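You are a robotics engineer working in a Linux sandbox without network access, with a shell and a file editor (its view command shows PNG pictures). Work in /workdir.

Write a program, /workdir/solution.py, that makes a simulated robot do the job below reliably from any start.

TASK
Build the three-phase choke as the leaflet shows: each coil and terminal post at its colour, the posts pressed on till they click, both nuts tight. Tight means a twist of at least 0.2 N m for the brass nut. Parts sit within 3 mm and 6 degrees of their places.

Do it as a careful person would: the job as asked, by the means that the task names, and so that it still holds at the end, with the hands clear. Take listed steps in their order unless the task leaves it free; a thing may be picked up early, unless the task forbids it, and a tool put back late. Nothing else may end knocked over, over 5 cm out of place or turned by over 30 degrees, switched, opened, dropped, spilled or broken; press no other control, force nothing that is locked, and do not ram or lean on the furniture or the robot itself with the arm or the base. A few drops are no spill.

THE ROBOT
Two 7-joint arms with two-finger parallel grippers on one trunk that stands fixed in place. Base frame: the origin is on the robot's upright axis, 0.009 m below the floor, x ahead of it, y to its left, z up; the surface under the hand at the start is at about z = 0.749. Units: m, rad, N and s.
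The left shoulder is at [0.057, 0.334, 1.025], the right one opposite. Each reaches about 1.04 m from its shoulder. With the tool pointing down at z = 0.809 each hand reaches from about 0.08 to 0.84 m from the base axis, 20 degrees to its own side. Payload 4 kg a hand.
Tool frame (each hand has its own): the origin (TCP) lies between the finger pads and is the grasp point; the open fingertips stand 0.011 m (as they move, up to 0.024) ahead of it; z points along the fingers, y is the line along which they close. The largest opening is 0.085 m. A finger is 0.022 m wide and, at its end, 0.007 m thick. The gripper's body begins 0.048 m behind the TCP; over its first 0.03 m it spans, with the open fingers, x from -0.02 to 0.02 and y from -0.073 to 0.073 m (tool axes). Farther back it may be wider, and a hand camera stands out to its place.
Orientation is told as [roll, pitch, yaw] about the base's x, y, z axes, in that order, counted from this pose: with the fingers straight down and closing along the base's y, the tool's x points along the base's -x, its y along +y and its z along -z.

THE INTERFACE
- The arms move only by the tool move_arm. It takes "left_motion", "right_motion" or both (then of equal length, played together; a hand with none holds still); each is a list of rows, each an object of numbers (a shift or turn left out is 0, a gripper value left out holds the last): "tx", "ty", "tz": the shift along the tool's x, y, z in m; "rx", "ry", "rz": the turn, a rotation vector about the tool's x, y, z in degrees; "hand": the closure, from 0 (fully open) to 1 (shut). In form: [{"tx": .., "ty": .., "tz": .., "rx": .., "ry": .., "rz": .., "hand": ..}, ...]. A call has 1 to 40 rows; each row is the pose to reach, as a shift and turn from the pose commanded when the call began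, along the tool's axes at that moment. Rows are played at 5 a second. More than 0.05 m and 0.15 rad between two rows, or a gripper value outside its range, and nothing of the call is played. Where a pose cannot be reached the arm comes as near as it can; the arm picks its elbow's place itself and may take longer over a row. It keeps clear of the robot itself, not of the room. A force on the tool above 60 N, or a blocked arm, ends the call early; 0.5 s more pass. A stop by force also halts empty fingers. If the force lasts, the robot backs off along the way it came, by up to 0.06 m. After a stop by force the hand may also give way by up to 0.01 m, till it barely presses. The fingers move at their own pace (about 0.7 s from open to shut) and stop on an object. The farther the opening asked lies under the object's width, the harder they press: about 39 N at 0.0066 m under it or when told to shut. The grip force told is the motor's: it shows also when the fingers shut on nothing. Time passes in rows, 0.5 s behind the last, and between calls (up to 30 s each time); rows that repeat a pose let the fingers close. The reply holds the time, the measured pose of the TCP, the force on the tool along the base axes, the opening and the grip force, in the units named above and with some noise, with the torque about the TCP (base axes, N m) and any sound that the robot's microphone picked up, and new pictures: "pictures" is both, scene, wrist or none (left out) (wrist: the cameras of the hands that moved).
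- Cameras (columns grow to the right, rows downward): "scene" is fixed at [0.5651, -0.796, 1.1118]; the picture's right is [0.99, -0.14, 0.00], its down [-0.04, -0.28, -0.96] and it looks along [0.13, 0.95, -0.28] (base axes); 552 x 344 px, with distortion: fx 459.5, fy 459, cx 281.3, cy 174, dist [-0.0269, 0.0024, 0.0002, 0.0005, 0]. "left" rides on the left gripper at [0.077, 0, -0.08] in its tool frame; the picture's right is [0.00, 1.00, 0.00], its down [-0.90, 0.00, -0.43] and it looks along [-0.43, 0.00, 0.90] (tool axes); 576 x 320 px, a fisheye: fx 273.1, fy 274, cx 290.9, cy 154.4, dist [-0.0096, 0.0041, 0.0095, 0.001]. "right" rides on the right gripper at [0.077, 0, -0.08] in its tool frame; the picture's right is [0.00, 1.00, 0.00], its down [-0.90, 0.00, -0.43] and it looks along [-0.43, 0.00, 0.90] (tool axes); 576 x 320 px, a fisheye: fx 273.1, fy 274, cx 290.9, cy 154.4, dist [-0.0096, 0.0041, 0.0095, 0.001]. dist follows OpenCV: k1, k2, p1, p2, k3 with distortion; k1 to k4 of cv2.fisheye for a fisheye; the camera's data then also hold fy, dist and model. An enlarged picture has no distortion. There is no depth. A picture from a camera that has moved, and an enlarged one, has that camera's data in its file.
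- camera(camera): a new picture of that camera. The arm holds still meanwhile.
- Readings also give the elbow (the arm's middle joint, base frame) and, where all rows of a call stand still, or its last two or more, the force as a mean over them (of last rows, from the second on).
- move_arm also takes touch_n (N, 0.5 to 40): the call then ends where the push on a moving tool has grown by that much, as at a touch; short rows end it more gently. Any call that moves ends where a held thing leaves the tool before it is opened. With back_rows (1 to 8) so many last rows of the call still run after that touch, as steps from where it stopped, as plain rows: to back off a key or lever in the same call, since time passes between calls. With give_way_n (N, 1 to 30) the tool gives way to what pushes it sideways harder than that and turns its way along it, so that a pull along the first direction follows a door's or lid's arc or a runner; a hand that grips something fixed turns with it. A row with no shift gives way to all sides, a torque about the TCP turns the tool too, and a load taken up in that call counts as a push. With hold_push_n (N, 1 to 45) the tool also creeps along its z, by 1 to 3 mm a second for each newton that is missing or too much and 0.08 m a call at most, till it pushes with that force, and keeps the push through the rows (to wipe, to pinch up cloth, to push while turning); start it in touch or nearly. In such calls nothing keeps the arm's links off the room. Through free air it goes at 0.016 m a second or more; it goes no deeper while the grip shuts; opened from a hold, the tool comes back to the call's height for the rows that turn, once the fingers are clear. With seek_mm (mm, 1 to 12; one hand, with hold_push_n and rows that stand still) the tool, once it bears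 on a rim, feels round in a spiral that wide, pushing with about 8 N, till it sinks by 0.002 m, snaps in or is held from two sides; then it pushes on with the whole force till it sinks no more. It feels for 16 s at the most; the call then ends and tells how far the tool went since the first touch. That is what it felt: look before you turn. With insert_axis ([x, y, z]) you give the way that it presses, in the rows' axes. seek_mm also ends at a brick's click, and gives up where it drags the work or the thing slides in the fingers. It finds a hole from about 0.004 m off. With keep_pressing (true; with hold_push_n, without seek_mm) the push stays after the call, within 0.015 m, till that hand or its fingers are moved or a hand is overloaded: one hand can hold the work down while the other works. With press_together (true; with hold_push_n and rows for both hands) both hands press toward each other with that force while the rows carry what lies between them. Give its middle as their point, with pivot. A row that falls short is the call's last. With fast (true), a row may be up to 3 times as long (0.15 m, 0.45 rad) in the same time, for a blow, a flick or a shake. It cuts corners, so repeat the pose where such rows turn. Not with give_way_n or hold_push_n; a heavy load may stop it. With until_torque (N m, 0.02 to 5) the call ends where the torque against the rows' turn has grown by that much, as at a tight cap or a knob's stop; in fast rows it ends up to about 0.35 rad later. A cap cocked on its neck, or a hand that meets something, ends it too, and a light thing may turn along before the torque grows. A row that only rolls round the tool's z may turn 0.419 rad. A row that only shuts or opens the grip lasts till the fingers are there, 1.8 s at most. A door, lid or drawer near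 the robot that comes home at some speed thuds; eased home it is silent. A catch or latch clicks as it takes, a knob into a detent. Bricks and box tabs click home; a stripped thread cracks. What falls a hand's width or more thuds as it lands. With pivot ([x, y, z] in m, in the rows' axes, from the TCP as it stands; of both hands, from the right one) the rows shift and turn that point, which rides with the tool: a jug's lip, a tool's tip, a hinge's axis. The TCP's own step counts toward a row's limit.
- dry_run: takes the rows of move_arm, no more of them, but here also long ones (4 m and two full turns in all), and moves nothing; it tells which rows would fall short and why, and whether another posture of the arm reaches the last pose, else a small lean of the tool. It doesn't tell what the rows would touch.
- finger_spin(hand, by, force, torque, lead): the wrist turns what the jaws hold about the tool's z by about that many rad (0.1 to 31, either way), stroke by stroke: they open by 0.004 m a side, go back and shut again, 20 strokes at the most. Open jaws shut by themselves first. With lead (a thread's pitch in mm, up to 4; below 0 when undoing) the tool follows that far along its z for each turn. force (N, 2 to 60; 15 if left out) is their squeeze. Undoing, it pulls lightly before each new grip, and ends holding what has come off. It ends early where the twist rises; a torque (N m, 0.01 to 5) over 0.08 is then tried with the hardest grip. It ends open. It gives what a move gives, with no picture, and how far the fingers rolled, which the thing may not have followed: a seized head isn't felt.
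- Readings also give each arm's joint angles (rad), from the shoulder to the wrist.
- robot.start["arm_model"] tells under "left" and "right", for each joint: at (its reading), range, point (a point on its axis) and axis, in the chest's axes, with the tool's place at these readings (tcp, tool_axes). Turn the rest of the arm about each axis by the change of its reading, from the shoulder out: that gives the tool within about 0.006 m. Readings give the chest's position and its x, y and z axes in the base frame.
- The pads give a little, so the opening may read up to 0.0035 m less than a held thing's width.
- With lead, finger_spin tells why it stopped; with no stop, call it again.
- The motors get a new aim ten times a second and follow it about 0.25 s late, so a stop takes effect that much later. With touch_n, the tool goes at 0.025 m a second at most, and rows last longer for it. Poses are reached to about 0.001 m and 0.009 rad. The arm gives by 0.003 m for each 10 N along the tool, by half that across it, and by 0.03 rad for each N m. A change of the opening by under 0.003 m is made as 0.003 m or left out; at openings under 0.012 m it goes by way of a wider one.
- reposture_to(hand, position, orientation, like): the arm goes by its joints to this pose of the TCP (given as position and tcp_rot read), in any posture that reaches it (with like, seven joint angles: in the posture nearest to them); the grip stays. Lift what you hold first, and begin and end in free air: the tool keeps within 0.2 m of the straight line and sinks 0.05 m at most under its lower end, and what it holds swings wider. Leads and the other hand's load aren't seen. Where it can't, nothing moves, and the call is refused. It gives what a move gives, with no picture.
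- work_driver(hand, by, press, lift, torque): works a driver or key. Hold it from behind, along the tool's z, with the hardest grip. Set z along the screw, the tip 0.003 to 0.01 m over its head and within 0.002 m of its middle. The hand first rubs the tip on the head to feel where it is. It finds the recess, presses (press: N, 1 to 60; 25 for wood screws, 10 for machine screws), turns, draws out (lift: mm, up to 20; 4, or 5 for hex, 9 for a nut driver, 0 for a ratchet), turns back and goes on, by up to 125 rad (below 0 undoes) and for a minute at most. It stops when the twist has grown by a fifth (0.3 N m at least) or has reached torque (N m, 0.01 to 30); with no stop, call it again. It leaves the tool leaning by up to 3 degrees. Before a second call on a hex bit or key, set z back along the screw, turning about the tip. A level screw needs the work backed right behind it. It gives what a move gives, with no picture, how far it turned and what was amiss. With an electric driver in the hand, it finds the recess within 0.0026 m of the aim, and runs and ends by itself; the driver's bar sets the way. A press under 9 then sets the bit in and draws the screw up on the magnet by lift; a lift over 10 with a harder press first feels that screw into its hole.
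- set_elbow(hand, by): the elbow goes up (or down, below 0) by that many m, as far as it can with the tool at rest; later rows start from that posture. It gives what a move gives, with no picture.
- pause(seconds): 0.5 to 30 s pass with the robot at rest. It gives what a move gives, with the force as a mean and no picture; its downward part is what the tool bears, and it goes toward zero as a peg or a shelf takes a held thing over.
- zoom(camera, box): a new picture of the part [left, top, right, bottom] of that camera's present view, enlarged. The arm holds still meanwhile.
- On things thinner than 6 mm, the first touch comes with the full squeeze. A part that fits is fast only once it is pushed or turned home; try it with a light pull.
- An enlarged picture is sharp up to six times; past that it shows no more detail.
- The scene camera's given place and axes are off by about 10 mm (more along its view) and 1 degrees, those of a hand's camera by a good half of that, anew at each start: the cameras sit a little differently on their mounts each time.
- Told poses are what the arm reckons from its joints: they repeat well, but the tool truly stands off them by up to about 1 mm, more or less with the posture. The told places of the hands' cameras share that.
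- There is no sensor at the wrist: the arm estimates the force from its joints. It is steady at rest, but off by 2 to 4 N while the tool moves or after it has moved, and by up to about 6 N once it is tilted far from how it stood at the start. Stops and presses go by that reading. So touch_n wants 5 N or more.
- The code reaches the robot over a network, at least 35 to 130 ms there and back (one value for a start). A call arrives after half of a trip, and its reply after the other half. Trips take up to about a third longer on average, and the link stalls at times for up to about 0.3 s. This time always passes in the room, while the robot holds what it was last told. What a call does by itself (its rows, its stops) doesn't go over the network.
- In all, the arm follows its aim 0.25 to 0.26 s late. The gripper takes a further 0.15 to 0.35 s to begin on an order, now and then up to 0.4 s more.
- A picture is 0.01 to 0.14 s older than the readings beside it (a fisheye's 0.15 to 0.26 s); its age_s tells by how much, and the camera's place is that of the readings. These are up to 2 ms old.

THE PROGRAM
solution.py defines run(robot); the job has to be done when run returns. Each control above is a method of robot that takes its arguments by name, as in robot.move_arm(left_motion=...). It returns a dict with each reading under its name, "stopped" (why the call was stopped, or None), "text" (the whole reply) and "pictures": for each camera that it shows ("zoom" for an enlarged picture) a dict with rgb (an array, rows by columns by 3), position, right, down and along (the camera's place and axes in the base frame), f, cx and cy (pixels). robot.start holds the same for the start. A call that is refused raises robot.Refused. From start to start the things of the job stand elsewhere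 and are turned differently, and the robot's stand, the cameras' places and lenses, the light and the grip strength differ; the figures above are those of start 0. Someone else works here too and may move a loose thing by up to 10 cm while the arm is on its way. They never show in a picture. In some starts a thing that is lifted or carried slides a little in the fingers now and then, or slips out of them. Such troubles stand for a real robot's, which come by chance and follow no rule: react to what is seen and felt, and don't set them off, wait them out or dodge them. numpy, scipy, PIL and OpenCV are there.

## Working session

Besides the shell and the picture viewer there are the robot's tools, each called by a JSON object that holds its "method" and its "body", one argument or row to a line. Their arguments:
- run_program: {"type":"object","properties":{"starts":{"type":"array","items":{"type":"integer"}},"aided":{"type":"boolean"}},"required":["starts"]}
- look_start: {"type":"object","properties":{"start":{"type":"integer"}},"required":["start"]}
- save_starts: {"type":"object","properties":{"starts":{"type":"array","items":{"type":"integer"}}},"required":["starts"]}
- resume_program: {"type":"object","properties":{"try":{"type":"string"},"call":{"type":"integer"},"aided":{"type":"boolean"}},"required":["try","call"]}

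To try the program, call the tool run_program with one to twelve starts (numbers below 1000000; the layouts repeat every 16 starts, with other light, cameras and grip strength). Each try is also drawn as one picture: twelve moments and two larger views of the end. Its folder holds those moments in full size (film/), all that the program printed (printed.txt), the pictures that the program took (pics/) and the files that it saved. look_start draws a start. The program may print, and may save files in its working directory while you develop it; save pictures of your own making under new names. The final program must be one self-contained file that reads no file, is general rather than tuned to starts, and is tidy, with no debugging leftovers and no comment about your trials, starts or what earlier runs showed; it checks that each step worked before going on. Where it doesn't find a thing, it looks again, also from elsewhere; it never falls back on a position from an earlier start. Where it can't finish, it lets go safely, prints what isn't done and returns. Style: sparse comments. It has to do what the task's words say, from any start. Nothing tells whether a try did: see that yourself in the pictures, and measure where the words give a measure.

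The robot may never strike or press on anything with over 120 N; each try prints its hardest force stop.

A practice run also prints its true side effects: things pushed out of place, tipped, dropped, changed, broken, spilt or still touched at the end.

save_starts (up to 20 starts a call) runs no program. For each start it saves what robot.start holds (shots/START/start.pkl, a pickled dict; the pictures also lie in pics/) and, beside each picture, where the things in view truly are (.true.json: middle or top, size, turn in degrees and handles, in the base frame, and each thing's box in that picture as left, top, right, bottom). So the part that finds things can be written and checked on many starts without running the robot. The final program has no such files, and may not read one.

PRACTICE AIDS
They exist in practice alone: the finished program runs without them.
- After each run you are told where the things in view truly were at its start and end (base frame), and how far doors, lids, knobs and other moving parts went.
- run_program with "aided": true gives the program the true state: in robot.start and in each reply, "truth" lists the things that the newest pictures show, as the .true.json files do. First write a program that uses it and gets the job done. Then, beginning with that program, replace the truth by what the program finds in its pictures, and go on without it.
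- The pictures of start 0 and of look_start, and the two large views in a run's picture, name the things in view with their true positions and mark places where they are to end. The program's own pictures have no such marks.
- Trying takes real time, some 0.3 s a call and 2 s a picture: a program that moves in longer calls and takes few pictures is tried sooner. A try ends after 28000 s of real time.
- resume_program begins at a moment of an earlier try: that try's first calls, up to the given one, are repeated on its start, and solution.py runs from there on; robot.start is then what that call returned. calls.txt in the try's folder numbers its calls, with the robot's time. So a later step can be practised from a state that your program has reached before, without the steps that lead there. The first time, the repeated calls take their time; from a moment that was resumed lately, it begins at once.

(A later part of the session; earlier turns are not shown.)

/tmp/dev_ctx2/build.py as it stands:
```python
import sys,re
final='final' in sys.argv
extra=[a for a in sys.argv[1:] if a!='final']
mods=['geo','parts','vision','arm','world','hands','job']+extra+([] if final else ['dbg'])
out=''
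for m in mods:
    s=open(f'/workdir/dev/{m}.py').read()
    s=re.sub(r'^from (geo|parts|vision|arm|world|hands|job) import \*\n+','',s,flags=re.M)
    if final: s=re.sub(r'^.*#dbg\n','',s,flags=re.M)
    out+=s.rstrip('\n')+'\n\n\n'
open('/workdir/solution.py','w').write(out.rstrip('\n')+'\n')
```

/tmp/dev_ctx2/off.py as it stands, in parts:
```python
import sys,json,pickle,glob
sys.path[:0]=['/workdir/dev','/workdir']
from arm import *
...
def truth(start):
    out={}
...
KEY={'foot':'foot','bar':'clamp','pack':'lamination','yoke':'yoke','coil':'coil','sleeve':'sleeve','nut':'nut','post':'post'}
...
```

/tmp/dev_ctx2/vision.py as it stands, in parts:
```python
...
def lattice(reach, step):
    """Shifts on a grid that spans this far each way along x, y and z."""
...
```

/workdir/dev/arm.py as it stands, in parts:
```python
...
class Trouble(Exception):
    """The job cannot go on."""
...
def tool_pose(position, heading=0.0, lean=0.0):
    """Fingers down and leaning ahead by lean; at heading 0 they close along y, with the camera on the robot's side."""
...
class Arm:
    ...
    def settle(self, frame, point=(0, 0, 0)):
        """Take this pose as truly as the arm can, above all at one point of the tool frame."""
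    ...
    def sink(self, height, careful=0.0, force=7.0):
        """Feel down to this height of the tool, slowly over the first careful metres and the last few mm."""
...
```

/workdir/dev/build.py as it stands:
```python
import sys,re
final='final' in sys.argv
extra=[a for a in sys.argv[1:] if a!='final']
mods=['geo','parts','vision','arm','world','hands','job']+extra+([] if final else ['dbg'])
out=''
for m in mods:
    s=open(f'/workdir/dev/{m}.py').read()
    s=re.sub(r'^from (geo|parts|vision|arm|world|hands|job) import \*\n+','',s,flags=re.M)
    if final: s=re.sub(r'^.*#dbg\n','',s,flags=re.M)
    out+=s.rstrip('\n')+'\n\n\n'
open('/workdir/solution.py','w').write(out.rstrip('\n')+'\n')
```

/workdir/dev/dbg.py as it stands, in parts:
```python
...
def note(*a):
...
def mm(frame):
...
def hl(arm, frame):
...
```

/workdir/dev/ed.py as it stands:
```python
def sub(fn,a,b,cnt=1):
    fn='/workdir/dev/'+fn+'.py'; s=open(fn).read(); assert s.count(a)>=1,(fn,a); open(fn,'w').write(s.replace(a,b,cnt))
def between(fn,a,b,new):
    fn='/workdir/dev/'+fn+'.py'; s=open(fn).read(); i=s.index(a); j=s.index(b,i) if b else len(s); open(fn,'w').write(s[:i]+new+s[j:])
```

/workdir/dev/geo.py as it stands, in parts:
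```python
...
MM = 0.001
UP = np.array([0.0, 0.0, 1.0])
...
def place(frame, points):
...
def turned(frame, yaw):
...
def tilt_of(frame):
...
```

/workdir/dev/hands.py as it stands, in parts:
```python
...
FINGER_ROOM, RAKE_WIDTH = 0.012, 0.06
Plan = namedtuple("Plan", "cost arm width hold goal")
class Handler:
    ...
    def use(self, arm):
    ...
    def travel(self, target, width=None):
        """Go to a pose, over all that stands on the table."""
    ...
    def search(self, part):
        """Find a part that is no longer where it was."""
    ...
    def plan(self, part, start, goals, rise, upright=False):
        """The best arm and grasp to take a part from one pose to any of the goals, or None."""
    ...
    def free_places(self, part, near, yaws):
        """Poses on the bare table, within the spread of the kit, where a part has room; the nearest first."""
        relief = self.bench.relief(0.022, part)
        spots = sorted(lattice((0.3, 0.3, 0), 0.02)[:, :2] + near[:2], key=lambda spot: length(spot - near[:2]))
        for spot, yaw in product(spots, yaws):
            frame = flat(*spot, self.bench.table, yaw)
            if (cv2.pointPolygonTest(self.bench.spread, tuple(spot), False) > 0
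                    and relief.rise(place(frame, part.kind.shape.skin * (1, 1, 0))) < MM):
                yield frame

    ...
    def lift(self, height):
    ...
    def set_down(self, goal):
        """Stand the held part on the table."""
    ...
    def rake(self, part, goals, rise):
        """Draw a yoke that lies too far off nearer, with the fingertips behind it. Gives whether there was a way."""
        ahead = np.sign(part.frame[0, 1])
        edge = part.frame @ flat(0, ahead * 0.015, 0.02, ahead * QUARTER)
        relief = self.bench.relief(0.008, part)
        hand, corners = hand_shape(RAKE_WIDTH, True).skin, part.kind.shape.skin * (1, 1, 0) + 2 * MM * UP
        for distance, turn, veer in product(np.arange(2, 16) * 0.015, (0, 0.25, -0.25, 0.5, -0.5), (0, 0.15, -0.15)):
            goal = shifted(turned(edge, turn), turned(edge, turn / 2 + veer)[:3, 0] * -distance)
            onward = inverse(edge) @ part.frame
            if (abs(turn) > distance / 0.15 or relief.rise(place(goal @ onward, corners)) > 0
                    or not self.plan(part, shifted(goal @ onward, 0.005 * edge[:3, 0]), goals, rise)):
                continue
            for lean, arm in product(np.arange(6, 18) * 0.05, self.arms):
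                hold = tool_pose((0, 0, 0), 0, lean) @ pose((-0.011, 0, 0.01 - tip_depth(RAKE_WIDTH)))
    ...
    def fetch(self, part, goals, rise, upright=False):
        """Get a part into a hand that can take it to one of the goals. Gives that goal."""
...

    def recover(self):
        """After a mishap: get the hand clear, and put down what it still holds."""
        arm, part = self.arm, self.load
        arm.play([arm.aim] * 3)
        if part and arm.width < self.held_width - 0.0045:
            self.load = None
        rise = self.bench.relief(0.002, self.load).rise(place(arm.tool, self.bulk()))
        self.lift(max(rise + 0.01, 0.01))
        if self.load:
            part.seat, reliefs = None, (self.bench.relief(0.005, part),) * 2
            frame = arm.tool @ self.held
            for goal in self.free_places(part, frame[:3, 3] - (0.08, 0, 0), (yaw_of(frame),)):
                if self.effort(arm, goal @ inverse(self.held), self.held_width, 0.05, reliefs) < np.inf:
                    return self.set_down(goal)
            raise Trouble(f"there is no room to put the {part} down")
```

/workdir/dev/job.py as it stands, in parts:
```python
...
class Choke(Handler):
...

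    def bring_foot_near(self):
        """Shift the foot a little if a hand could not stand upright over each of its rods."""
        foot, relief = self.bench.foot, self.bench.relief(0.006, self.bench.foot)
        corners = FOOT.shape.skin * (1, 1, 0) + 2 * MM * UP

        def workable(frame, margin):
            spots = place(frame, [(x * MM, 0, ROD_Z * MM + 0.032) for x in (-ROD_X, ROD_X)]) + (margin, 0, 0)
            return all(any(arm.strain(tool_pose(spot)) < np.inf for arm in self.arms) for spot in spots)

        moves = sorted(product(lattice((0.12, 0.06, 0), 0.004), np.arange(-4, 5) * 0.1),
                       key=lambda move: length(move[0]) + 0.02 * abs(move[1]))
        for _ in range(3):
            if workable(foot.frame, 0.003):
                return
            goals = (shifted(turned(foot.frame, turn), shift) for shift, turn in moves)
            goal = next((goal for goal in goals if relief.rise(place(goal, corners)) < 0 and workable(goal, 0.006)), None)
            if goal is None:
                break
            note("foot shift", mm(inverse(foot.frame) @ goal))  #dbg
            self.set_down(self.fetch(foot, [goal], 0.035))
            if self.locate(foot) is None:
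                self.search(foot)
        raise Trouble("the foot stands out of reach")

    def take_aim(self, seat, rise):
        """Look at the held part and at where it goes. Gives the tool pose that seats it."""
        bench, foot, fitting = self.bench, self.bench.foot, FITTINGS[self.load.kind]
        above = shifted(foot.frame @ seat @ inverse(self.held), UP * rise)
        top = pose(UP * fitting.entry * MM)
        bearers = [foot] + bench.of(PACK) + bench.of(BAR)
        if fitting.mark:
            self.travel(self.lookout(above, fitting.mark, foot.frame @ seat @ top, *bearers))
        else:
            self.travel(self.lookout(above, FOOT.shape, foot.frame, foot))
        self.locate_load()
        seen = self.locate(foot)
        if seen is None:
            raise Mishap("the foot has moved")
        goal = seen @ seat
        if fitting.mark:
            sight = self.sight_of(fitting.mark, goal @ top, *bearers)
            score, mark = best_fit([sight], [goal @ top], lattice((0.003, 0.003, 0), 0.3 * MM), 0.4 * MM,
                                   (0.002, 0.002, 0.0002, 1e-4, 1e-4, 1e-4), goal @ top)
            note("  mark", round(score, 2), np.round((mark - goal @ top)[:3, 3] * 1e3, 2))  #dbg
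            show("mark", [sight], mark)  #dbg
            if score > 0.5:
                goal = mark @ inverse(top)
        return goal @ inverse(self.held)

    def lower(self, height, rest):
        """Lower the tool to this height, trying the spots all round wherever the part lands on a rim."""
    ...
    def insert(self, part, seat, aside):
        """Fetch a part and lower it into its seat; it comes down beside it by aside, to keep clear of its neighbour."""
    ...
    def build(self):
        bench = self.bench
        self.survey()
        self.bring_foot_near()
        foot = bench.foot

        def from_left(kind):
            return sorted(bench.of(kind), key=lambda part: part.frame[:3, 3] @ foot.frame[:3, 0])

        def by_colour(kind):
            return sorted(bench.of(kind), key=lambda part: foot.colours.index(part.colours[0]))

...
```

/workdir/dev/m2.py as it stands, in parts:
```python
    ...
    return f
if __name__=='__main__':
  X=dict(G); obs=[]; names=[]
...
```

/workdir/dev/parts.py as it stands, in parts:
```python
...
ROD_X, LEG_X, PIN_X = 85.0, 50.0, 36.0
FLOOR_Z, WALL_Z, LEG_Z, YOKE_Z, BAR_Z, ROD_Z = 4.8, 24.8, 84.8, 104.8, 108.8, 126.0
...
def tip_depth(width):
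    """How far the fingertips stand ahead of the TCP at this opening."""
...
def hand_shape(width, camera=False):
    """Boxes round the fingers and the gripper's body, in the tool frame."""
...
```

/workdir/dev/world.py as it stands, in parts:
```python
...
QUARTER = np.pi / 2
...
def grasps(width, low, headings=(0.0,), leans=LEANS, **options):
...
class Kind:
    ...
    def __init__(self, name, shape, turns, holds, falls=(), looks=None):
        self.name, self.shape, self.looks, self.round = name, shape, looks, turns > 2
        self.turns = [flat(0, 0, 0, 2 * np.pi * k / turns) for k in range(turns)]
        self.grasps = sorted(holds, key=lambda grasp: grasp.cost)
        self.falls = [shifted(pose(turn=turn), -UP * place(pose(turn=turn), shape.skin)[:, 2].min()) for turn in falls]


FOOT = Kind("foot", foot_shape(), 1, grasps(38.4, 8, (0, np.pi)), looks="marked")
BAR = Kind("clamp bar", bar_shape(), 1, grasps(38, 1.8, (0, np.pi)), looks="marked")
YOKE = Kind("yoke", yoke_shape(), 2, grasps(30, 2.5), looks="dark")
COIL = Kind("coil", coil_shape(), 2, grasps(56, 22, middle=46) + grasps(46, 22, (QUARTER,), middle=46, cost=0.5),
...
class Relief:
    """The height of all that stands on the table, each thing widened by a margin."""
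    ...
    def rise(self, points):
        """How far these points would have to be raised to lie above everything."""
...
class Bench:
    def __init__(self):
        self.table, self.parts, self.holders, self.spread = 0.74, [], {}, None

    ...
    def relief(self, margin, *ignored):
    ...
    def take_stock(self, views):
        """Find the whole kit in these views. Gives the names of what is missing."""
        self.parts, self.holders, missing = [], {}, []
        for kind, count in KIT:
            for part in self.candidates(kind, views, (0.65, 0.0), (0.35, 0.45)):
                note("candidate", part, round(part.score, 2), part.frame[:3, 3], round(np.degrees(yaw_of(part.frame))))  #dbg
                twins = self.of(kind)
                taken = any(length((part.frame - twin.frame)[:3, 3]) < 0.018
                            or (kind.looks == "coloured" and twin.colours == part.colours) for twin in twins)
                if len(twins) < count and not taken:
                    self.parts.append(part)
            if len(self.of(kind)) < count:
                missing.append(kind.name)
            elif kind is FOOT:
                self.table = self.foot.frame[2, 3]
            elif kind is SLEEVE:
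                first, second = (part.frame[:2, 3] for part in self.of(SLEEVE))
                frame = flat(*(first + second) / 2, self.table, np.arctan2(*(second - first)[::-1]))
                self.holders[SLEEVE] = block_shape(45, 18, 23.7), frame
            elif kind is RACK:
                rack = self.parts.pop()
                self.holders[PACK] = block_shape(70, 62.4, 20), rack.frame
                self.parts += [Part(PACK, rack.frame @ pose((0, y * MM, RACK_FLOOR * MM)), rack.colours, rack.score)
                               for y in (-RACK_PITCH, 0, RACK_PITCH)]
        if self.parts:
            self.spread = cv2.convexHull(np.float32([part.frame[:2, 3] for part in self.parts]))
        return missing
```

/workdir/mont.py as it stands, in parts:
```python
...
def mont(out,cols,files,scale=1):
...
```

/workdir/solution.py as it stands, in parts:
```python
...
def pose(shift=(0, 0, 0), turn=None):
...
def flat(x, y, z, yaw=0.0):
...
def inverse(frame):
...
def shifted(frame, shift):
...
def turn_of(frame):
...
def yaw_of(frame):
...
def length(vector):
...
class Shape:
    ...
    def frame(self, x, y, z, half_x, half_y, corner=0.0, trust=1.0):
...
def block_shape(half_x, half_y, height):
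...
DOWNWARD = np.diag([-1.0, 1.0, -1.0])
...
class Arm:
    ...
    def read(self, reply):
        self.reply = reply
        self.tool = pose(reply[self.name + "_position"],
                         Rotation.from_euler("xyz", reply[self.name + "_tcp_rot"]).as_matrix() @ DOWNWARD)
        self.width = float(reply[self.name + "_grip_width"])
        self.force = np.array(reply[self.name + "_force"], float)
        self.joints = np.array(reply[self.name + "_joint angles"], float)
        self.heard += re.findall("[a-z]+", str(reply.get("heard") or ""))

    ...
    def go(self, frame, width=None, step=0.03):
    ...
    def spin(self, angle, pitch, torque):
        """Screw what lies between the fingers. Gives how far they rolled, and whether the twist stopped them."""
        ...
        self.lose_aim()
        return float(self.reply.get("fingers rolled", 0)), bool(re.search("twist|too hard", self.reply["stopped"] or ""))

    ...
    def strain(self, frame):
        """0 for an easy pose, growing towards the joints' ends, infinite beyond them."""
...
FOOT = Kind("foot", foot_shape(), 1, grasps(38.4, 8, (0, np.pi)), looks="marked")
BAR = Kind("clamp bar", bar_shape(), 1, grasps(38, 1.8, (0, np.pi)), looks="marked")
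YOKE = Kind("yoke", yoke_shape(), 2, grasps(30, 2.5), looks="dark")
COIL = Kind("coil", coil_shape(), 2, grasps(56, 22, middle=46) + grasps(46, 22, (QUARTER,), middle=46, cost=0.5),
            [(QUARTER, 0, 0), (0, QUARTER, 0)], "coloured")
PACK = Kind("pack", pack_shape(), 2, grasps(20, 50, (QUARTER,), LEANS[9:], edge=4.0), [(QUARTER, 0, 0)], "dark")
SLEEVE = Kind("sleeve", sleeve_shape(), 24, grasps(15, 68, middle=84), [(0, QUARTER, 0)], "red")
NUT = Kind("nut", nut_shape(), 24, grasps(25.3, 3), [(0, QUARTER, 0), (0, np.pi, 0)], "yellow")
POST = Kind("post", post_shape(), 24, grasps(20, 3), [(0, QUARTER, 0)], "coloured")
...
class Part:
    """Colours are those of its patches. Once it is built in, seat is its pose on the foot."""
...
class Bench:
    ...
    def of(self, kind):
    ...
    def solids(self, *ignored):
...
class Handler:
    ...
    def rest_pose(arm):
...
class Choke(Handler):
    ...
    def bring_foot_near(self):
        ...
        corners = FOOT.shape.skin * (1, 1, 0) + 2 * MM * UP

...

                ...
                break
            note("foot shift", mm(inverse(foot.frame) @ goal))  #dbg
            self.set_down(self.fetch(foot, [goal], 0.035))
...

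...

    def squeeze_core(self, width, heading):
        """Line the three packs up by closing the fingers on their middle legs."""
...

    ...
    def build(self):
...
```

```bash
cd /workdir && python3 - <<'E'
import sys; sys.path.insert(0,'dev')
from off import *
seen=set()
for t in truth(0):
    print({k:v for k,v in t.items() if k!='box' and 'pix' not in k})
E
```

```text
{'name': 'choke foot', 'centre': [0.75, 0.01, 0.812], 'size': [0.196, 0.084, 0.126], 'yaw': -74.0, 'tilt': 0, 'foot_top_z': [0.749, 0.875]}
{'name': 'lamination pack', 'centre': [0.743, 0.278, 0.795], 'size': [0.12, 0.01, 0.08], 'yaw': -85.0, 'tilt': 0, 'foot_top_z': [0.755, 0.835]}
{'name': 'lamination pack', 'centre': [0.787, 0.282, 0.795], 'size': [0.12, 0.01, 0.08], 'yaw': -85.0, 'tilt': 0, 'foot_top_z': [0.755, 0.835]}
{'name': 'lamination pack', 'centre': [0.831, 0.286, 0.795], 'size': [0.12, 0.01, 0.08], 'yaw': -85.0, 'tilt': 0, 'foot_top_z': [0.755, 0.835]}
{'name': 'red coil', 'centre': [0.701, -0.273, 0.777], 'size': [0.046, 0.056, 0.056], 'yaw': -78.0, 'tilt': 0, 'foot_top_z': [0.749, 0.805]}
{'name': 'yellow coil', 'centre': [0.742, -0.142, 0.777], 'size': [0.046, 0.056, 0.056], 'yaw': -57.0, 'tilt': 0, 'foot_top_z': [0.749, 0.805]}
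{'name': 'blue coil', 'centre': [0.777, -0.262, 0.777], 'size': [0.046, 0.056, 0.056], 'yaw': -89.0, 'tilt': 0, 'foot_top_z': [0.749, 0.805]}
{'name': 'yoke pack', 'centre': [0.925, -0.126, 0.759], 'size': [0.12, 0.03, 0.02], 'yaw': -78.0, 'tilt': 0, 'foot_top_z': [0.749, 0.769]}
{'name': 'clamp bar', 'centre': [0.64, -0.011, 0.76], 'size': [0.196, 0.038, 0.021], 'yaw': -95.0, 'tilt': 0, 'foot_top_z': [0.749, 0.77]}
{'name': 'insulating sleeve', 'centre': [0.845, 0.038, 0.804], 'size': [0.015, 0.015, 0.098], 'yaw': -51.0, 'tilt': 0, 'foot_top_z': [0.755, 0.853]}
{'name': 'insulating sleeve', 'centre': [0.878, -0.002, 0.804], 'size': [0.015, 0.015, 0.098], 'yaw': -51.0, 'tilt': 0, 'foot_top_z': [0.755, 0.853]}
{'name': 'red terminal post', 'centre': [0.652, 0.132, 0.764], 'size': [0.02, 0.02, 0.03], 'yaw': -82.0, 'tilt': 0, 'foot_top_z': [0.749, 0.779]}
{'name': 'yellow terminal post', 'centre': [0.588, 0.154, 0.764], 'size': [0.02, 0.02, 0.03], 'yaw': -83.0, 'tilt': 0, 'foot_top_z': [0.749, 0.779]}
{'name': 'blue terminal post', 'centre': [0.638, 0.17, 0.764], 'size': [0.02, 0.02, 0.03], 'yaw': -96.0, 'tilt': 0, 'foot_top_z': [0.749, 0.779]}
{'name': 'brass nut', 'centre': [0.692, 0.165, 0.757], 'size': [0.026, 0.026, 0.016], 'yaw': -80.0, 'tilt': 0, 'foot_top_z': [0.749, 0.765]}
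{'name': 'brass nut', 'centre': [0.687, 0.223, 0.757], 'size': [0.026, 0.026, 0.016], 'yaw': -47.0, 'tilt': 0, 'foot_top_z': [0.749, 0.765]}
```

```bash
cd /workdir && cat > dev/dry.py <<'E'
"""Kinematic dry run of the whole job from the true places (no vision): python3 dev/dry.py starts..."""
import sys,pickle,time,importlib.util
sys.path.insert(0,'/workdir/dev')
from off import truth,KEY
spec=importlib.util.spec_from_file_location('S','/workdir/solution.py'); S=importlib.util.module_from_spec(spec); spec.loader.exec_module(S)
globals().update({k:v for k,v in vars(S).items() if not k.startswith('__')})
class Mock:
    class Refused(Exception): pass
    def __init__(s,st):
        s.start=pickle.load(open(f'/workdir/shots/{st}/start.pkl','rb')); s.r={k:v for k,v in s.start.items()}; s.r['stopped']=None; s.r['text']=''
        s.P={h:pose(s.r[h+'_position'],Rotation.from_euler('xyz',s.r[h+'_tcp_rot']).as_matrix()@DOWNWARD) for h in('left','right')}; s.rows=0; s.bad=0
    def move_arm(s,**kw):
        h='left' if 'left_motion' in kw else 'right'; rows=kw[h+'_motion']; last=np.eye(4); c=s.c
        arm=c.arms[h=='right']
        for r in rows:
            T=pose([r['tx'],r['ty'],r['tz']],np.radians([r['rx'],r['ry'],r['rz']])); d=inverse(last)@T; last=T
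            assert length(d[:3,3])<=.05 and length(turn_of(d))<=.15
            if arm.strain(s.P[h]@T)==np.inf and arm.strain(shifted(s.P[h]@T,(-.0002,0,0)))==np.inf: s.bad+=1; LOG.append('UNREACH '+str(c.load))
        s.rows+=len(rows); s.P[h]=s.P[h]@last
        s.r[h+'_position']=s.P[h][:3,3]; s.r[h+'_tcp_rot']=Rotation.from_matrix(s.P[h][:3,:3]@DOWNWARD).as_euler('xyz')
        if 'hand' in rows[-1]:
            w=np.interp(rows[-1]['hand'],(0,.24,.5,.8,1),(.085,.065,.0428,.0171,0))
            s.r[h+'_grip_width']=w+.012*(sys._getframe(3).f_code.co_name in('grip','squeeze_core') and w<s.r[h+'_grip_width'])
        return s.r
    def finger_spin(s,hand,by,**k):
        s.r[hand+'_grip_width']=.038
        return {**s.r,'fingers rolled':min(by,13),'stopped':'twist' if getattr(s,'tight',0) else None}
    def reposture_to(s,hand,position,orientation,like):
        s.P[hand]=pose(position,Rotation.from_euler('xyz',orientation).as_matrix()@DOWNWARD); s.r[hand+'_position']=position; s.r[hand+'_tcp_rot']=orientation; return s.r
class Dry(Choke):
    def survey(s):
        b=s.bench; T=truth(s.st); b.table=T[0]['foot_top_z'][0]
        for a in s.arms: a.go(s.rest_pose(a))
        for kind in(FOOT,BAR,COIL,SLEEVE,PACK,YOKE,POST,NUT):
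            for t in T:
                if KEY[kind.name.split()[-1]] in t['name'] and abs(t['centre'][1])<.5:
                    if kind is FOOT: b.table=t['foot_top_z'][0]
                    b.parts.append(Part(kind,flat(*t['centre'][:2],t['foot_top_z'][0],np.radians(t['yaw'])*(not kind.round)),['red','yellow','blue'] if kind.looks=='marked' else [t['name'].split()[0]],1))
        f,g=(p.frame[:2,3] for p in b.of(SLEEVE)); b.holders[SLEEVE]=block_shape(45,18,23.7),flat(*(f+g)/2,b.table,np.arctan2(*(g-f)[::-1]))
        b.holders[PACK]=block_shape(70,62.4,20),flat(*np.mean([p.frame[:2,3] for p in b.of(PACK)],0),b.table,yaw_of(b.of(PACK)[0].frame))
        b.spread=cv2.convexHull(np.float32([p.frame[:2,3] for p in b.parts]))
    def locate(s,p,*a): s.bench.solids(); return p.frame
    def locate_load(s): pass
    def misfit(s,p,seat): p.seat=pose(seat[:3,3],p.seat[:3,:3]); s.bench.solids(); return 0
    def screw(s,n,gap): s.robot.tight=gap<0; return super().screw(n,gap)
    def sight_of(s,*a): return None
S.best_fit=lambda s,f,*a:(1,f[0]); S.show=lambda *a:0
Arm.press=lambda s,m:s.heard.append('snap')
LOG=[]
def nt(*a):
    if a[0] in('plan',): LOG.append(f"{str(a[1])[:1]+str(a[1]).split()[-1][:4]}{'' if a[2]=='direct' else ' RELAY'} {a[3][0].upper()}{a[4]}")
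    elif a[0] in('rake','foot shift','MISHAP') or V: LOG.append(' '.join(map(str,a))+'\n'*V)
S.note=nt; V='-v' in sys.argv
if __name__=='__main__':
  for st in [int(a) for a in sys.argv[1:] if a!='-v']:
    LOG.clear(); m=Mock(st); c=Dry(m); m.c=c; c.st=st; t=time.time()
    try: c.build()
    except Trouble as e: LOG.append('TROUBLE '+str(e))
    print(st,f'{time.time()-t:.0f}s rows {m.rows}:',' | '.join(l for k,l in enumerate(LOG) if not(k and l==LOG[k-1] and 'UNR' in l)))
E
(python3 dev/dry.py 0 1 2 3 4 5 6 7 > /tmp/a.txt 2>&1 & python3 dev/dry.py 8 9 10 11 12 13 14 15 > /tmp/b.txt 2>&1; wait); cat /tmp/a.txt /tmp/b.txt
```

```text
0 1s rows 20: TROUBLE the foot stands out of reach
1 5s rows 1615: sslee L0.47 | sslee L0.61 | ppack L0.3 | ppack L0.81 | ppack L0.81 | rcoil R0.98 | ycoil R0.69 | bcoil R0.41 | rake right 0.30000000000000004 0.03 0 0 | yyoke R0.97 | cbar L1.27 | nnut L0.25 | TROUBLE the nut is out of reach
2 6s rows 1517: sslee L0.3 | sslee L0.31 | ppack L0.01 | ppack L0.63 | ppack L0.81 | rcoil L0.58 | ycoil R0.47 | bcoil R0.38 | yyoke R0.48 | cbar R1.16 | nnut L0.11 | TROUBLE the nut is out of reach
3 5s rows 1608: sslee L0.46 | sslee R0.42 | ppack L0.21 | ppack L0.71 | ppack L0.79 | rcoil R0.64 | ycoil R0.43 | bcoil R0.39 | yyoke R0.77 | cbar R0.5 | nnut L0.1 | TROUBLE the nut is out of reach
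4 6s rows 1536: sslee L0.43 | sslee L0.3 | ppack L0.05 | ppack L0.76 | ppack L0.86 | rcoil L0.49 | ycoil R1.21 | bcoil R0.48 | yyoke R0.5 | cbar R1.3 | nnut L0.1 | TROUBLE the nut is out of reach
5 6s rows 1635: sslee L0.35 | sslee R0.36 | ppack L0.43 | ppack L1.01 | ppack L1.14 | rcoil R0.61 | ycoil R0.46 | bcoil R0.4 | yyoke R0.45 | cbar L1.2 | nnut L0.01 | TROUBLE the nut is out of reach
6 6s rows 1545: sslee L0.26 | sslee L0.35 | ppack L0.03 | ppack L0.73 | ppack L0.81 | rcoil L0.64 | ycoil L0.6 | bcoil L0.8 | yyoke R0.72 | cbar L0.66 | nnut L0.0 | TROUBLE the nut is out of reach
7 5s rows 1517: sslee L0.33 | sslee L0.46 | ppack L0.01 | ppack L0.61 | ppack L0.71 | rcoil R0.54 | ycoil R0.5 | bcoil R0.34 | yyoke R0.42 | cbar R0.56 | nnut L0.1 | TROUBLE the nut is out of reach
8 4s rows 1519: sslee L0.37 | sslee L0.36 | ppack L0.15 | ppack L0.71 | ppack L0.76 | rcoil R0.89 | ycoil R0.58 | bcoil R1.31 | yyoke R0.83 | cbar R0.7 | nnut L0.1 | TROUBLE the nut is out of reach
9 5s rows 1721: sslee L0.3 | sslee R0.51 | ppack L0.18 | ppack L0.78 | ppack L0.88 | rcoil R0.89 | ycoil L0.51 | bcoil L0.96 | yyoke R0.59 | cbar L0.58 | nnut L0.0 | TROUBLE the nut is out of reach
10 5s rows 1560: sslee L0.35 | sslee L0.3 | ppack L0.0 | ppack L0.6 | ppack L0.7 | rcoil L0.53 | ycoil L0.79 | bcoil R0.41 | yyoke L1.69 | cbar L1.26 | nnut L0.0 | TROUBLE the nut is out of reach
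11 5s rows 1625: sslee L0.37 | sslee R0.43 | ppack L0.21 | ppack L0.78 | ppack L0.87 | rcoil L0.57 | ycoil R0.47 | bcoil R1.12 | yyoke R0.41 | cbar R0.43 | nnut L0.1 | TROUBLE the nut is out of reach
12 5s rows 1533: sslee L0.37 | sslee L0.3 | ppack L0.0 | ppack L0.6 | ppack L0.71 | rcoil L0.64 | ycoil R0.49 | bcoil R0.39 | yyoke R0.65 | cbar L0.6 | nnut L0.0 | TROUBLE the nut is out of reach
13 8s rows 1694: foot shift [-14.9   7.    0. ] [   0    0 -300] | ffoot L0.71 | sslee L0.4 | sslee L0.4 | ppack L0.42 | ppack L1.06 | ppack L1.22 | rcoil L0.5 | ycoil L0.66 | bcoil RELAY R1.08 | bcoil L0.76 | rake right 0.45 0.045 0.25 -0.15 | yyoke L2.26 | TROUBLE the clamp bar is out of reach
14 6s rows 1570: sslee L0.3 | sslee L0.3 | ppack L0.3 | ppack L0.94 | ppack L1.02 | rcoil L0.64 | ycoil R0.73 | bcoil R0.39 | yyoke L2.16 | cbar L0.64 | nnut L0.0 | TROUBLE the nut is out of reach
15 5s rows 1614: sslee L0.31 | sslee R0.47 | ppack L0.2 | ppack L0.63 | ppack L0.7 | rcoil L0.6 | ycoil L0.85 | bcoil R0.69 | yyoke R0.59 | cbar R0.65 | nnut L0.1 | TROUBLE the nut is out of reach
```

```bash
cd /workdir && python3 - <<'E'
import sys; sys.path.insert(0,'dev')
from ed import *
sub('dry',"    def sight_of","    def lower(s,h,rest): s.arm.sink(h+(.0077 if s.load.kind is NUT else 0))\n    def sight_of")
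open('/tmp/map.py','w').write('''import sys; sys.path.insert(0,'/workdir/dev')
from dry import *
from mont import mont
ims=[]
for st in map(int,sys.argv[1:]):
    m=Mock(st); c=Dry(m); m.c=c; c.st=st; c.survey(); H=c.bench.relief(0).heights[350:1000,450:1150]-c.bench.table
    im=cv2.applyColorMap(np.uint8(np.clip(np.sqrt(np.maximum(H,0)/.13),0,1)*255),cv2.COLORMAP_JET)
    for a in c.arms: cv2.circle(im,(int(a.shoulder[1]*1e3+350),int(a.shoulder[0]*1e3-350)),700,(255,255,255),1)
    im=im[::-1,::-1].copy(); cv2.putText(im,str(st),(10,30),0,1,(255,255,255),2); ims.append(im); print(st,c.bench.table,[a.shoulder for a in c.arms])
mont('/workdir/pics/m.png',2,ims,.8)
''')
E
python3 /tmp/map.py 0 13 1 14
```

```text
0 0.749 [array([0.0601, 0.3299, 1.0248]), array([ 0.0601, -0.3301,  1.0248])]
13 0.739 [array([0.0599, 0.3299, 1.0249]), array([ 0.0599, -0.3301,  1.0249])]
1 0.736 [array([0.06  , 0.3301, 1.0248]), array([ 0.06  , -0.3299,  1.0248])]
14 0.73 [array([0.06  , 0.3299, 1.0248]), array([ 0.06  , -0.3301,  1.0248])]
```

View /workdir/pics/m.png

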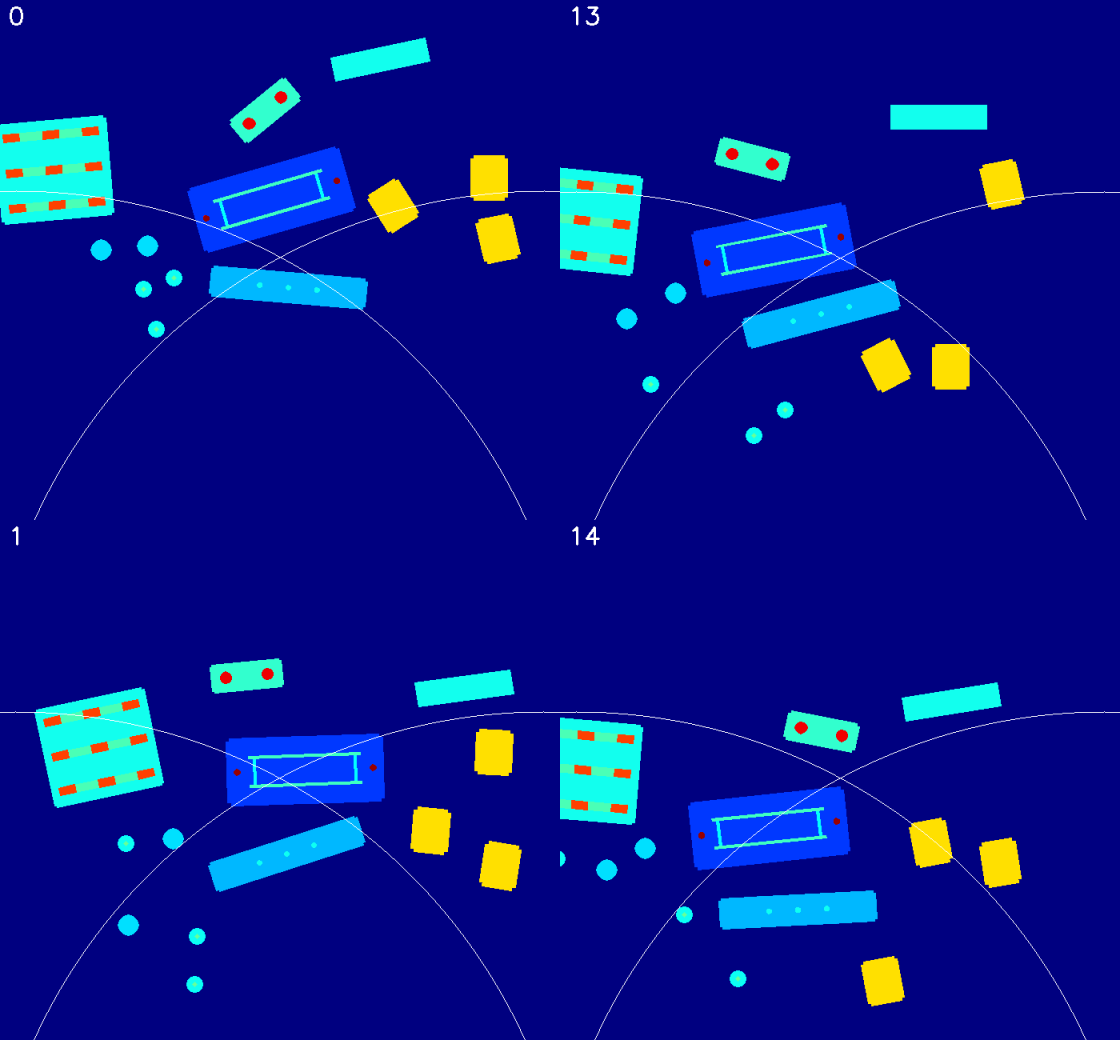

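```bash
cd /workdir && python3 - <<'E'
import sys; sys.path.insert(0,'dev')
from ed import *
between('job','    def bring_foot_near','    def take_aim','''    def workable(self, site, margin):
        """Whether a hand can stand upright over each rod of a foot that stands here."""
        spots = place(site, [(x * MM, 0, ROD_Z * MM + 0.032) for x in (-ROD_X, ROD_X)]) + (margin, 0, 0)
        return all(any(arm.strain(tool_pose(spot)) < np.inf for arm in self.arms) for spot in spots)

    def choose_site(self):
        """Where the foot stands, or else the nearest place to that where its nuts can be turned."""
        bench, frame = self.bench, self.bench.foot.frame
        if self.workable(frame, 0.003):
            return frame
        relief = Relief(bench.holders.values(), bench.table, 0.015)
        for shift, turn in sorted(product(lattice((0.16, 0.06, 0), 0.004), np.arange(-4, 5) * 0.1),
                                  key=lambda move: length(move[0]) + 0.03 * abs(move[1])):
            site = shifted(turned(frame, turn), shift)
            if self.workable(site, 0.006) and relief.rise(FOOT.footprint(site)) < 0:
                return site
        raise Trouble("the foot stands out of reach")

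    def prepare_site(self):
        """Move aside what would be hemmed in by the choke as it grows, then bring the foot to its site."""
        bench, foot, site = self.bench, self.bench.foot, self.choose_site()
        base, choke = (Relief([(shape, site)], bench.table, 0.007) for shape in (FOOT.shape, block_shape(93, 28, ROD_Z)))
        bench.reserved = [(block_shape(113, 68, ROD_Z), site)]
        for part in bench.parts:
            hand = place(part.frame @ part.kind.grasps[0].frame, hand_shape(0.05).skin)
            if part is not foot and (base.rise(part.kind.footprint(part.frame)) > 0 or part.kind is BAR and choke.rise(hand) > 0):
                places = islice(self.free_places(part, part.frame[:3, 3], (yaw_of(part.frame),)), 30)
                goal = next((goal for goal in places if self.plan(part, part.frame, [goal], 0.035)), None)
                if goal is not None:
                    self.move(part, goal)
        if site is not foot.frame:
            self.move(foot, site)

''')
sub('job','self.bring_foot_near()','self.prepare_site()')
sub('hands','''    def recover(self):''','''    def move(self, part, goal):
        note("move", part, mm(inverse(part.frame) @ goal))  #dbg
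        self.set_down(self.fetch(part, [goal], 0.035))
        if self.locate(part) is None:
            self.search(part)

    def recover(self):''')
sub('hands','''        relief = self.bench.relief(0.022, part)
''','''        relief = Relief(self.bench.solids(part) + self.bench.reserved, self.bench.table, 0.022)
''')
sub('hands','''            if (cv2.pointPolygonTest(self.bench.spread, tuple(spot), False) > 0
                    and relief.rise(place(frame, part.kind.shape.skin * (1, 1, 0))) < MM):''','''            if cv2.pointPolygonTest(self.bench.spread, tuple(spot), False) > 0 and relief.rise(part.kind.footprint(frame)) < 0:''')
sub('hands',"part.kind.shape.skin * (1, 1, 0) + 2 * MM * UP","part.kind.footprint(np.eye(4))")
sub('world','''for turn in falls]
''','''for turn in falls]

    def footprint(self, frame):
        """Points just above the table that a part of this kind covers when it stands at this pose."""
        return place(frame, self.shape.skin * (1, 1, 0) + 2 * MM * UP)
''')
sub('world','self.table, self.parts, self.holders, self.spread = 0.74, [], {}, None','self.table, self.parts, self.holders, self.reserved, self.spread = 0.74, [], {}, [], None')
sub('world','''            self.spread = cv2.convexHull(np.float32([part.frame[:2, 3] for part in self.parts]))
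''','''            spots = np.array([part.frame[:2, 3] for part in self.parts])
            front = spots * (0, 1) + (spots[:, 0].min() - 0.01, 0)
            self.spread = cv2.convexHull(np.float32([*spots, *front]))
''')
sub('dry',"b.spread=cv2.convexHull(np.float32([p.frame[:2,3] for p in b.parts]))","q=np.array([p.frame[:2,3] for p in b.parts]); b.spread=cv2.convexHull(np.float32([*q,*(q*(0,1)+(q[:,0].min()-.01,0))]))")
sub('dry',"'foot shift'","'move'")
E
python3 dev/build.py; cat > dry.sh <<'E'
#!/bin/bash
cd /workdir; (python3 dev/dry.py 0 1 2 3 4 5 6 7 > /tmp/a.txt 2>&1 & python3 dev/dry.py 8 9 10 11 12 13 14 15 > /tmp/b.txt 2>&1; wait); cat /tmp/a.txt /tmp/b.txt
E
chmod +x dry.sh; ./dry.sh | sed -E 's/ [a-z]{4,5} [LR]0\.[0-9]+ \|//g'
```

```text
0 13s rows 1869: move clamp bar [  5.2 -59.8   0. ] [0 0 0] | move foot [ -7.2 -39.6   0. ] [   0    0 -300] | ffoot L1.62 | rcoil RELAY R1.21 | rcoil L1.03 | ycoil RELAY R0.95 | bcoil RELAY R0.8 | bcoil L1.55 | rake right 0.65 0.12 0.25 -0.15 | TROUBLE the yoke is out of reach
1 7s rows 2456: move clamp bar [  6.7 -44.2   0. ] [0 0 0] | rake right 0.30000000000000004 0.03 0 0 | bpost R0.48
2 7s rows 2188: cbar R1.16 | bpost L0.15
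3 6s rows 2404: nnut RELAY L0.76 | bpost R0.08
4 7s rows 2204: ycoil R1.21 | cbar R1.3 | bpost L0.12
5 7s rows 2501: move clamp bar [  9.4 -59.3   0. ] [0 0 0] | ppack L1.01 | ppack L1.14 | cbar R1.02 | nnut RELAY L0.0 | bpost R0.17
6 6s rows 2106: bpost L0.12
7 6s rows 2187: bpost L0.14
8 6s rows 2312: bcoil R1.31 | nnut RELAY L0.0 | bpost R0.34
9 6s rows 2389: bpost L0.11
10 6s rows 2336: move clamp bar [-164.   -17.3    0. ] [0 0 0] | yyoke L1.69 | bpost L0.31
11 6s rows 2418: bcoil R1.12 | nnut RELAY L0.56 | bpost R0.47
12 6s rows 2280: nnut RELAY L0.68 | bpost L0.14
13 8s rows 2618: move clamp bar [  16.5 -170.1    0. ] [0 0 0] | move foot [0. 0. 0.] [   0    0 -400] | ppack L1.06 | ppack L1.22 | bcoil RELAY R1.09 | rake right 0.45 0.045 0.25 -0.15 | yyoke L2.24 | bpost L0.34
14 6s rows 2137: ppack L1.02 | yyoke L2.16 | bpost L0.14
15 6s rows 2328: bpost R0.61
```

```bash
cd /workdir && python3 - <<'E'
import sys; sys.path.insert(0,'dev')
from ed import *
between('hands','    def rake(','    def fetch(','''    def plan_rake(self, part, goals, rise):
        """A plan to draw the yoke nearer with the fingertips behind it, to where it can be picked up; or None."""
        ahead = np.sign(part.frame[0, 1])
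        edge = flat(0, ahead * 0.015, 0.02, ahead * QUARTER)
        tips = pose((-0.011, 0, 0.01 - tip_depth(RAKE_WIDTH)))
        relief, best = self.bench.relief(0.008, part), None
        for arm in self.arms:
            holds = (edge @ tool_pose((0, 0, 0), 0, lean) @ tips for lean in np.arange(0.3, 0.9, 0.05))
            hold = next((hold for hold in holds if arm.strain(shifted(part.frame @ hold, (0.008, 0, 0.02))) < np.inf), None)
            if hold is None:
                continue
            swept = np.vstack([hand_shape(RAKE_WIDTH, True).skin, part.kind.footprint(inverse(hold))])
            for distance, turn, veer in product(np.arange(2, 18) * 0.015, (0, 0.25, -0.25, 0.5, -0.5), (0, 0.15, -0.15)):
                cost = 4 * distance + abs(turn) + abs(veer) + 2 * tilt_of(hold @ pose(turn=DOWNWARD))
                goal = shifted(turned(part.frame, turn), turned(part.frame @ edge, turn / 2 + veer)[:3, 0] * -distance)
                if abs(turn) > distance / 0.15 or (best and cost > best.cost) or any(
                        relief.rise(place(frame, swept)) > 0 or arm.strain(frame) == np.inf
                        for frame in arm.between(goal @ hold, part.frame @ hold, 0.01) + [goal @ hold]):
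                    continue
                onward = [self.plan(part, shifted(goal, (error, 0, 0)), goals, rise) for error in (-0.005, 0.005)]
                if all(onward) and (not best or cost + onward[1].cost < best.cost):
                    best = Plan(cost + onward[1].cost, arm, RAKE_WIDTH, hold, goal)
        return best

    def rake(self, part, plan):
        self.use(plan.arm)
        arm, behind = plan.arm, 0.002 * part.frame[:3, 1] * np.sign(part.frame[0, 1])
        note("rake", arm.name, round(plan.cost, 2), hl(arm, part.frame @ plan.hold), mm(inverse(part.frame) @ plan.goal))  #dbg
        self.travel(shifted(part.frame @ plan.hold, behind + 0.016 * UP), plan.width)
        if self.locate(part) is None:
            return self.search(part)
        tool = part.frame @ plan.hold
        arm.settle(shifted(tool, behind + 0.016 * UP))
        if not arm.sink(tool[2, 3]):
            arm.go(plan.goal @ plan.hold, None, 0.006)
            part.frame = plan.goal
            arm.shift(behind)
        self.lift(0.02)

''')
between('hands','''            if step is None:''','''            note("plan"''','''            if step is None:
                step = part.kind is YOKE and self.plan_rake(part, goals, rise)
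                if not step:
                    raise Trouble(f"the {part} is out of reach")
                self.rake(part, step)
                continue
''')
E
python3 dev/build.py; python3 dev/dry.py 0 1 13| sed -E 's/ [a-z]{4,5} [LR]0\.[0-9]+ \|//g'
```

```text
0 10s rows 3033: move clamp bar [  5.2 -59.8   0. ] [0 0 0] | move foot [ -7.2 -39.6   0. ] [   0    0 -300] | ffoot L1.62 | rcoil RELAY R1.21 | rcoil L1.03 | ycoil RELAY R0.95 | bcoil RELAY R0.8 | bcoil L1.55 | rake right 3.71 (h0.21 l0.70) [   4.5 -179.9    0. ] [   0    0 -250] | yyoke R1.09 | cbar R1.19 | nnut RELAY L0.08 | bpost L0.85
1 10s rows 2461: move clamp bar [  6.7 -44.2   0. ] [0 0 0] | rake right 1.48 (h0.14 l0.30) [  0. -60.   0.] [0 0 0] | bpost R0.48
13 17s rows 2613: move clamp bar [  16.5 -170.1    0. ] [0 0 0] | move foot [0. 0. 0.] [   0    0 -400] | ppack L1.06 | ppack L1.22 | bcoil RELAY R1.09 | rake right 2.53 (h-0.00 l0.45) [  -0. -120.    0.] [0 0 0] | yyoke R1.05 | bpost L0.34
```

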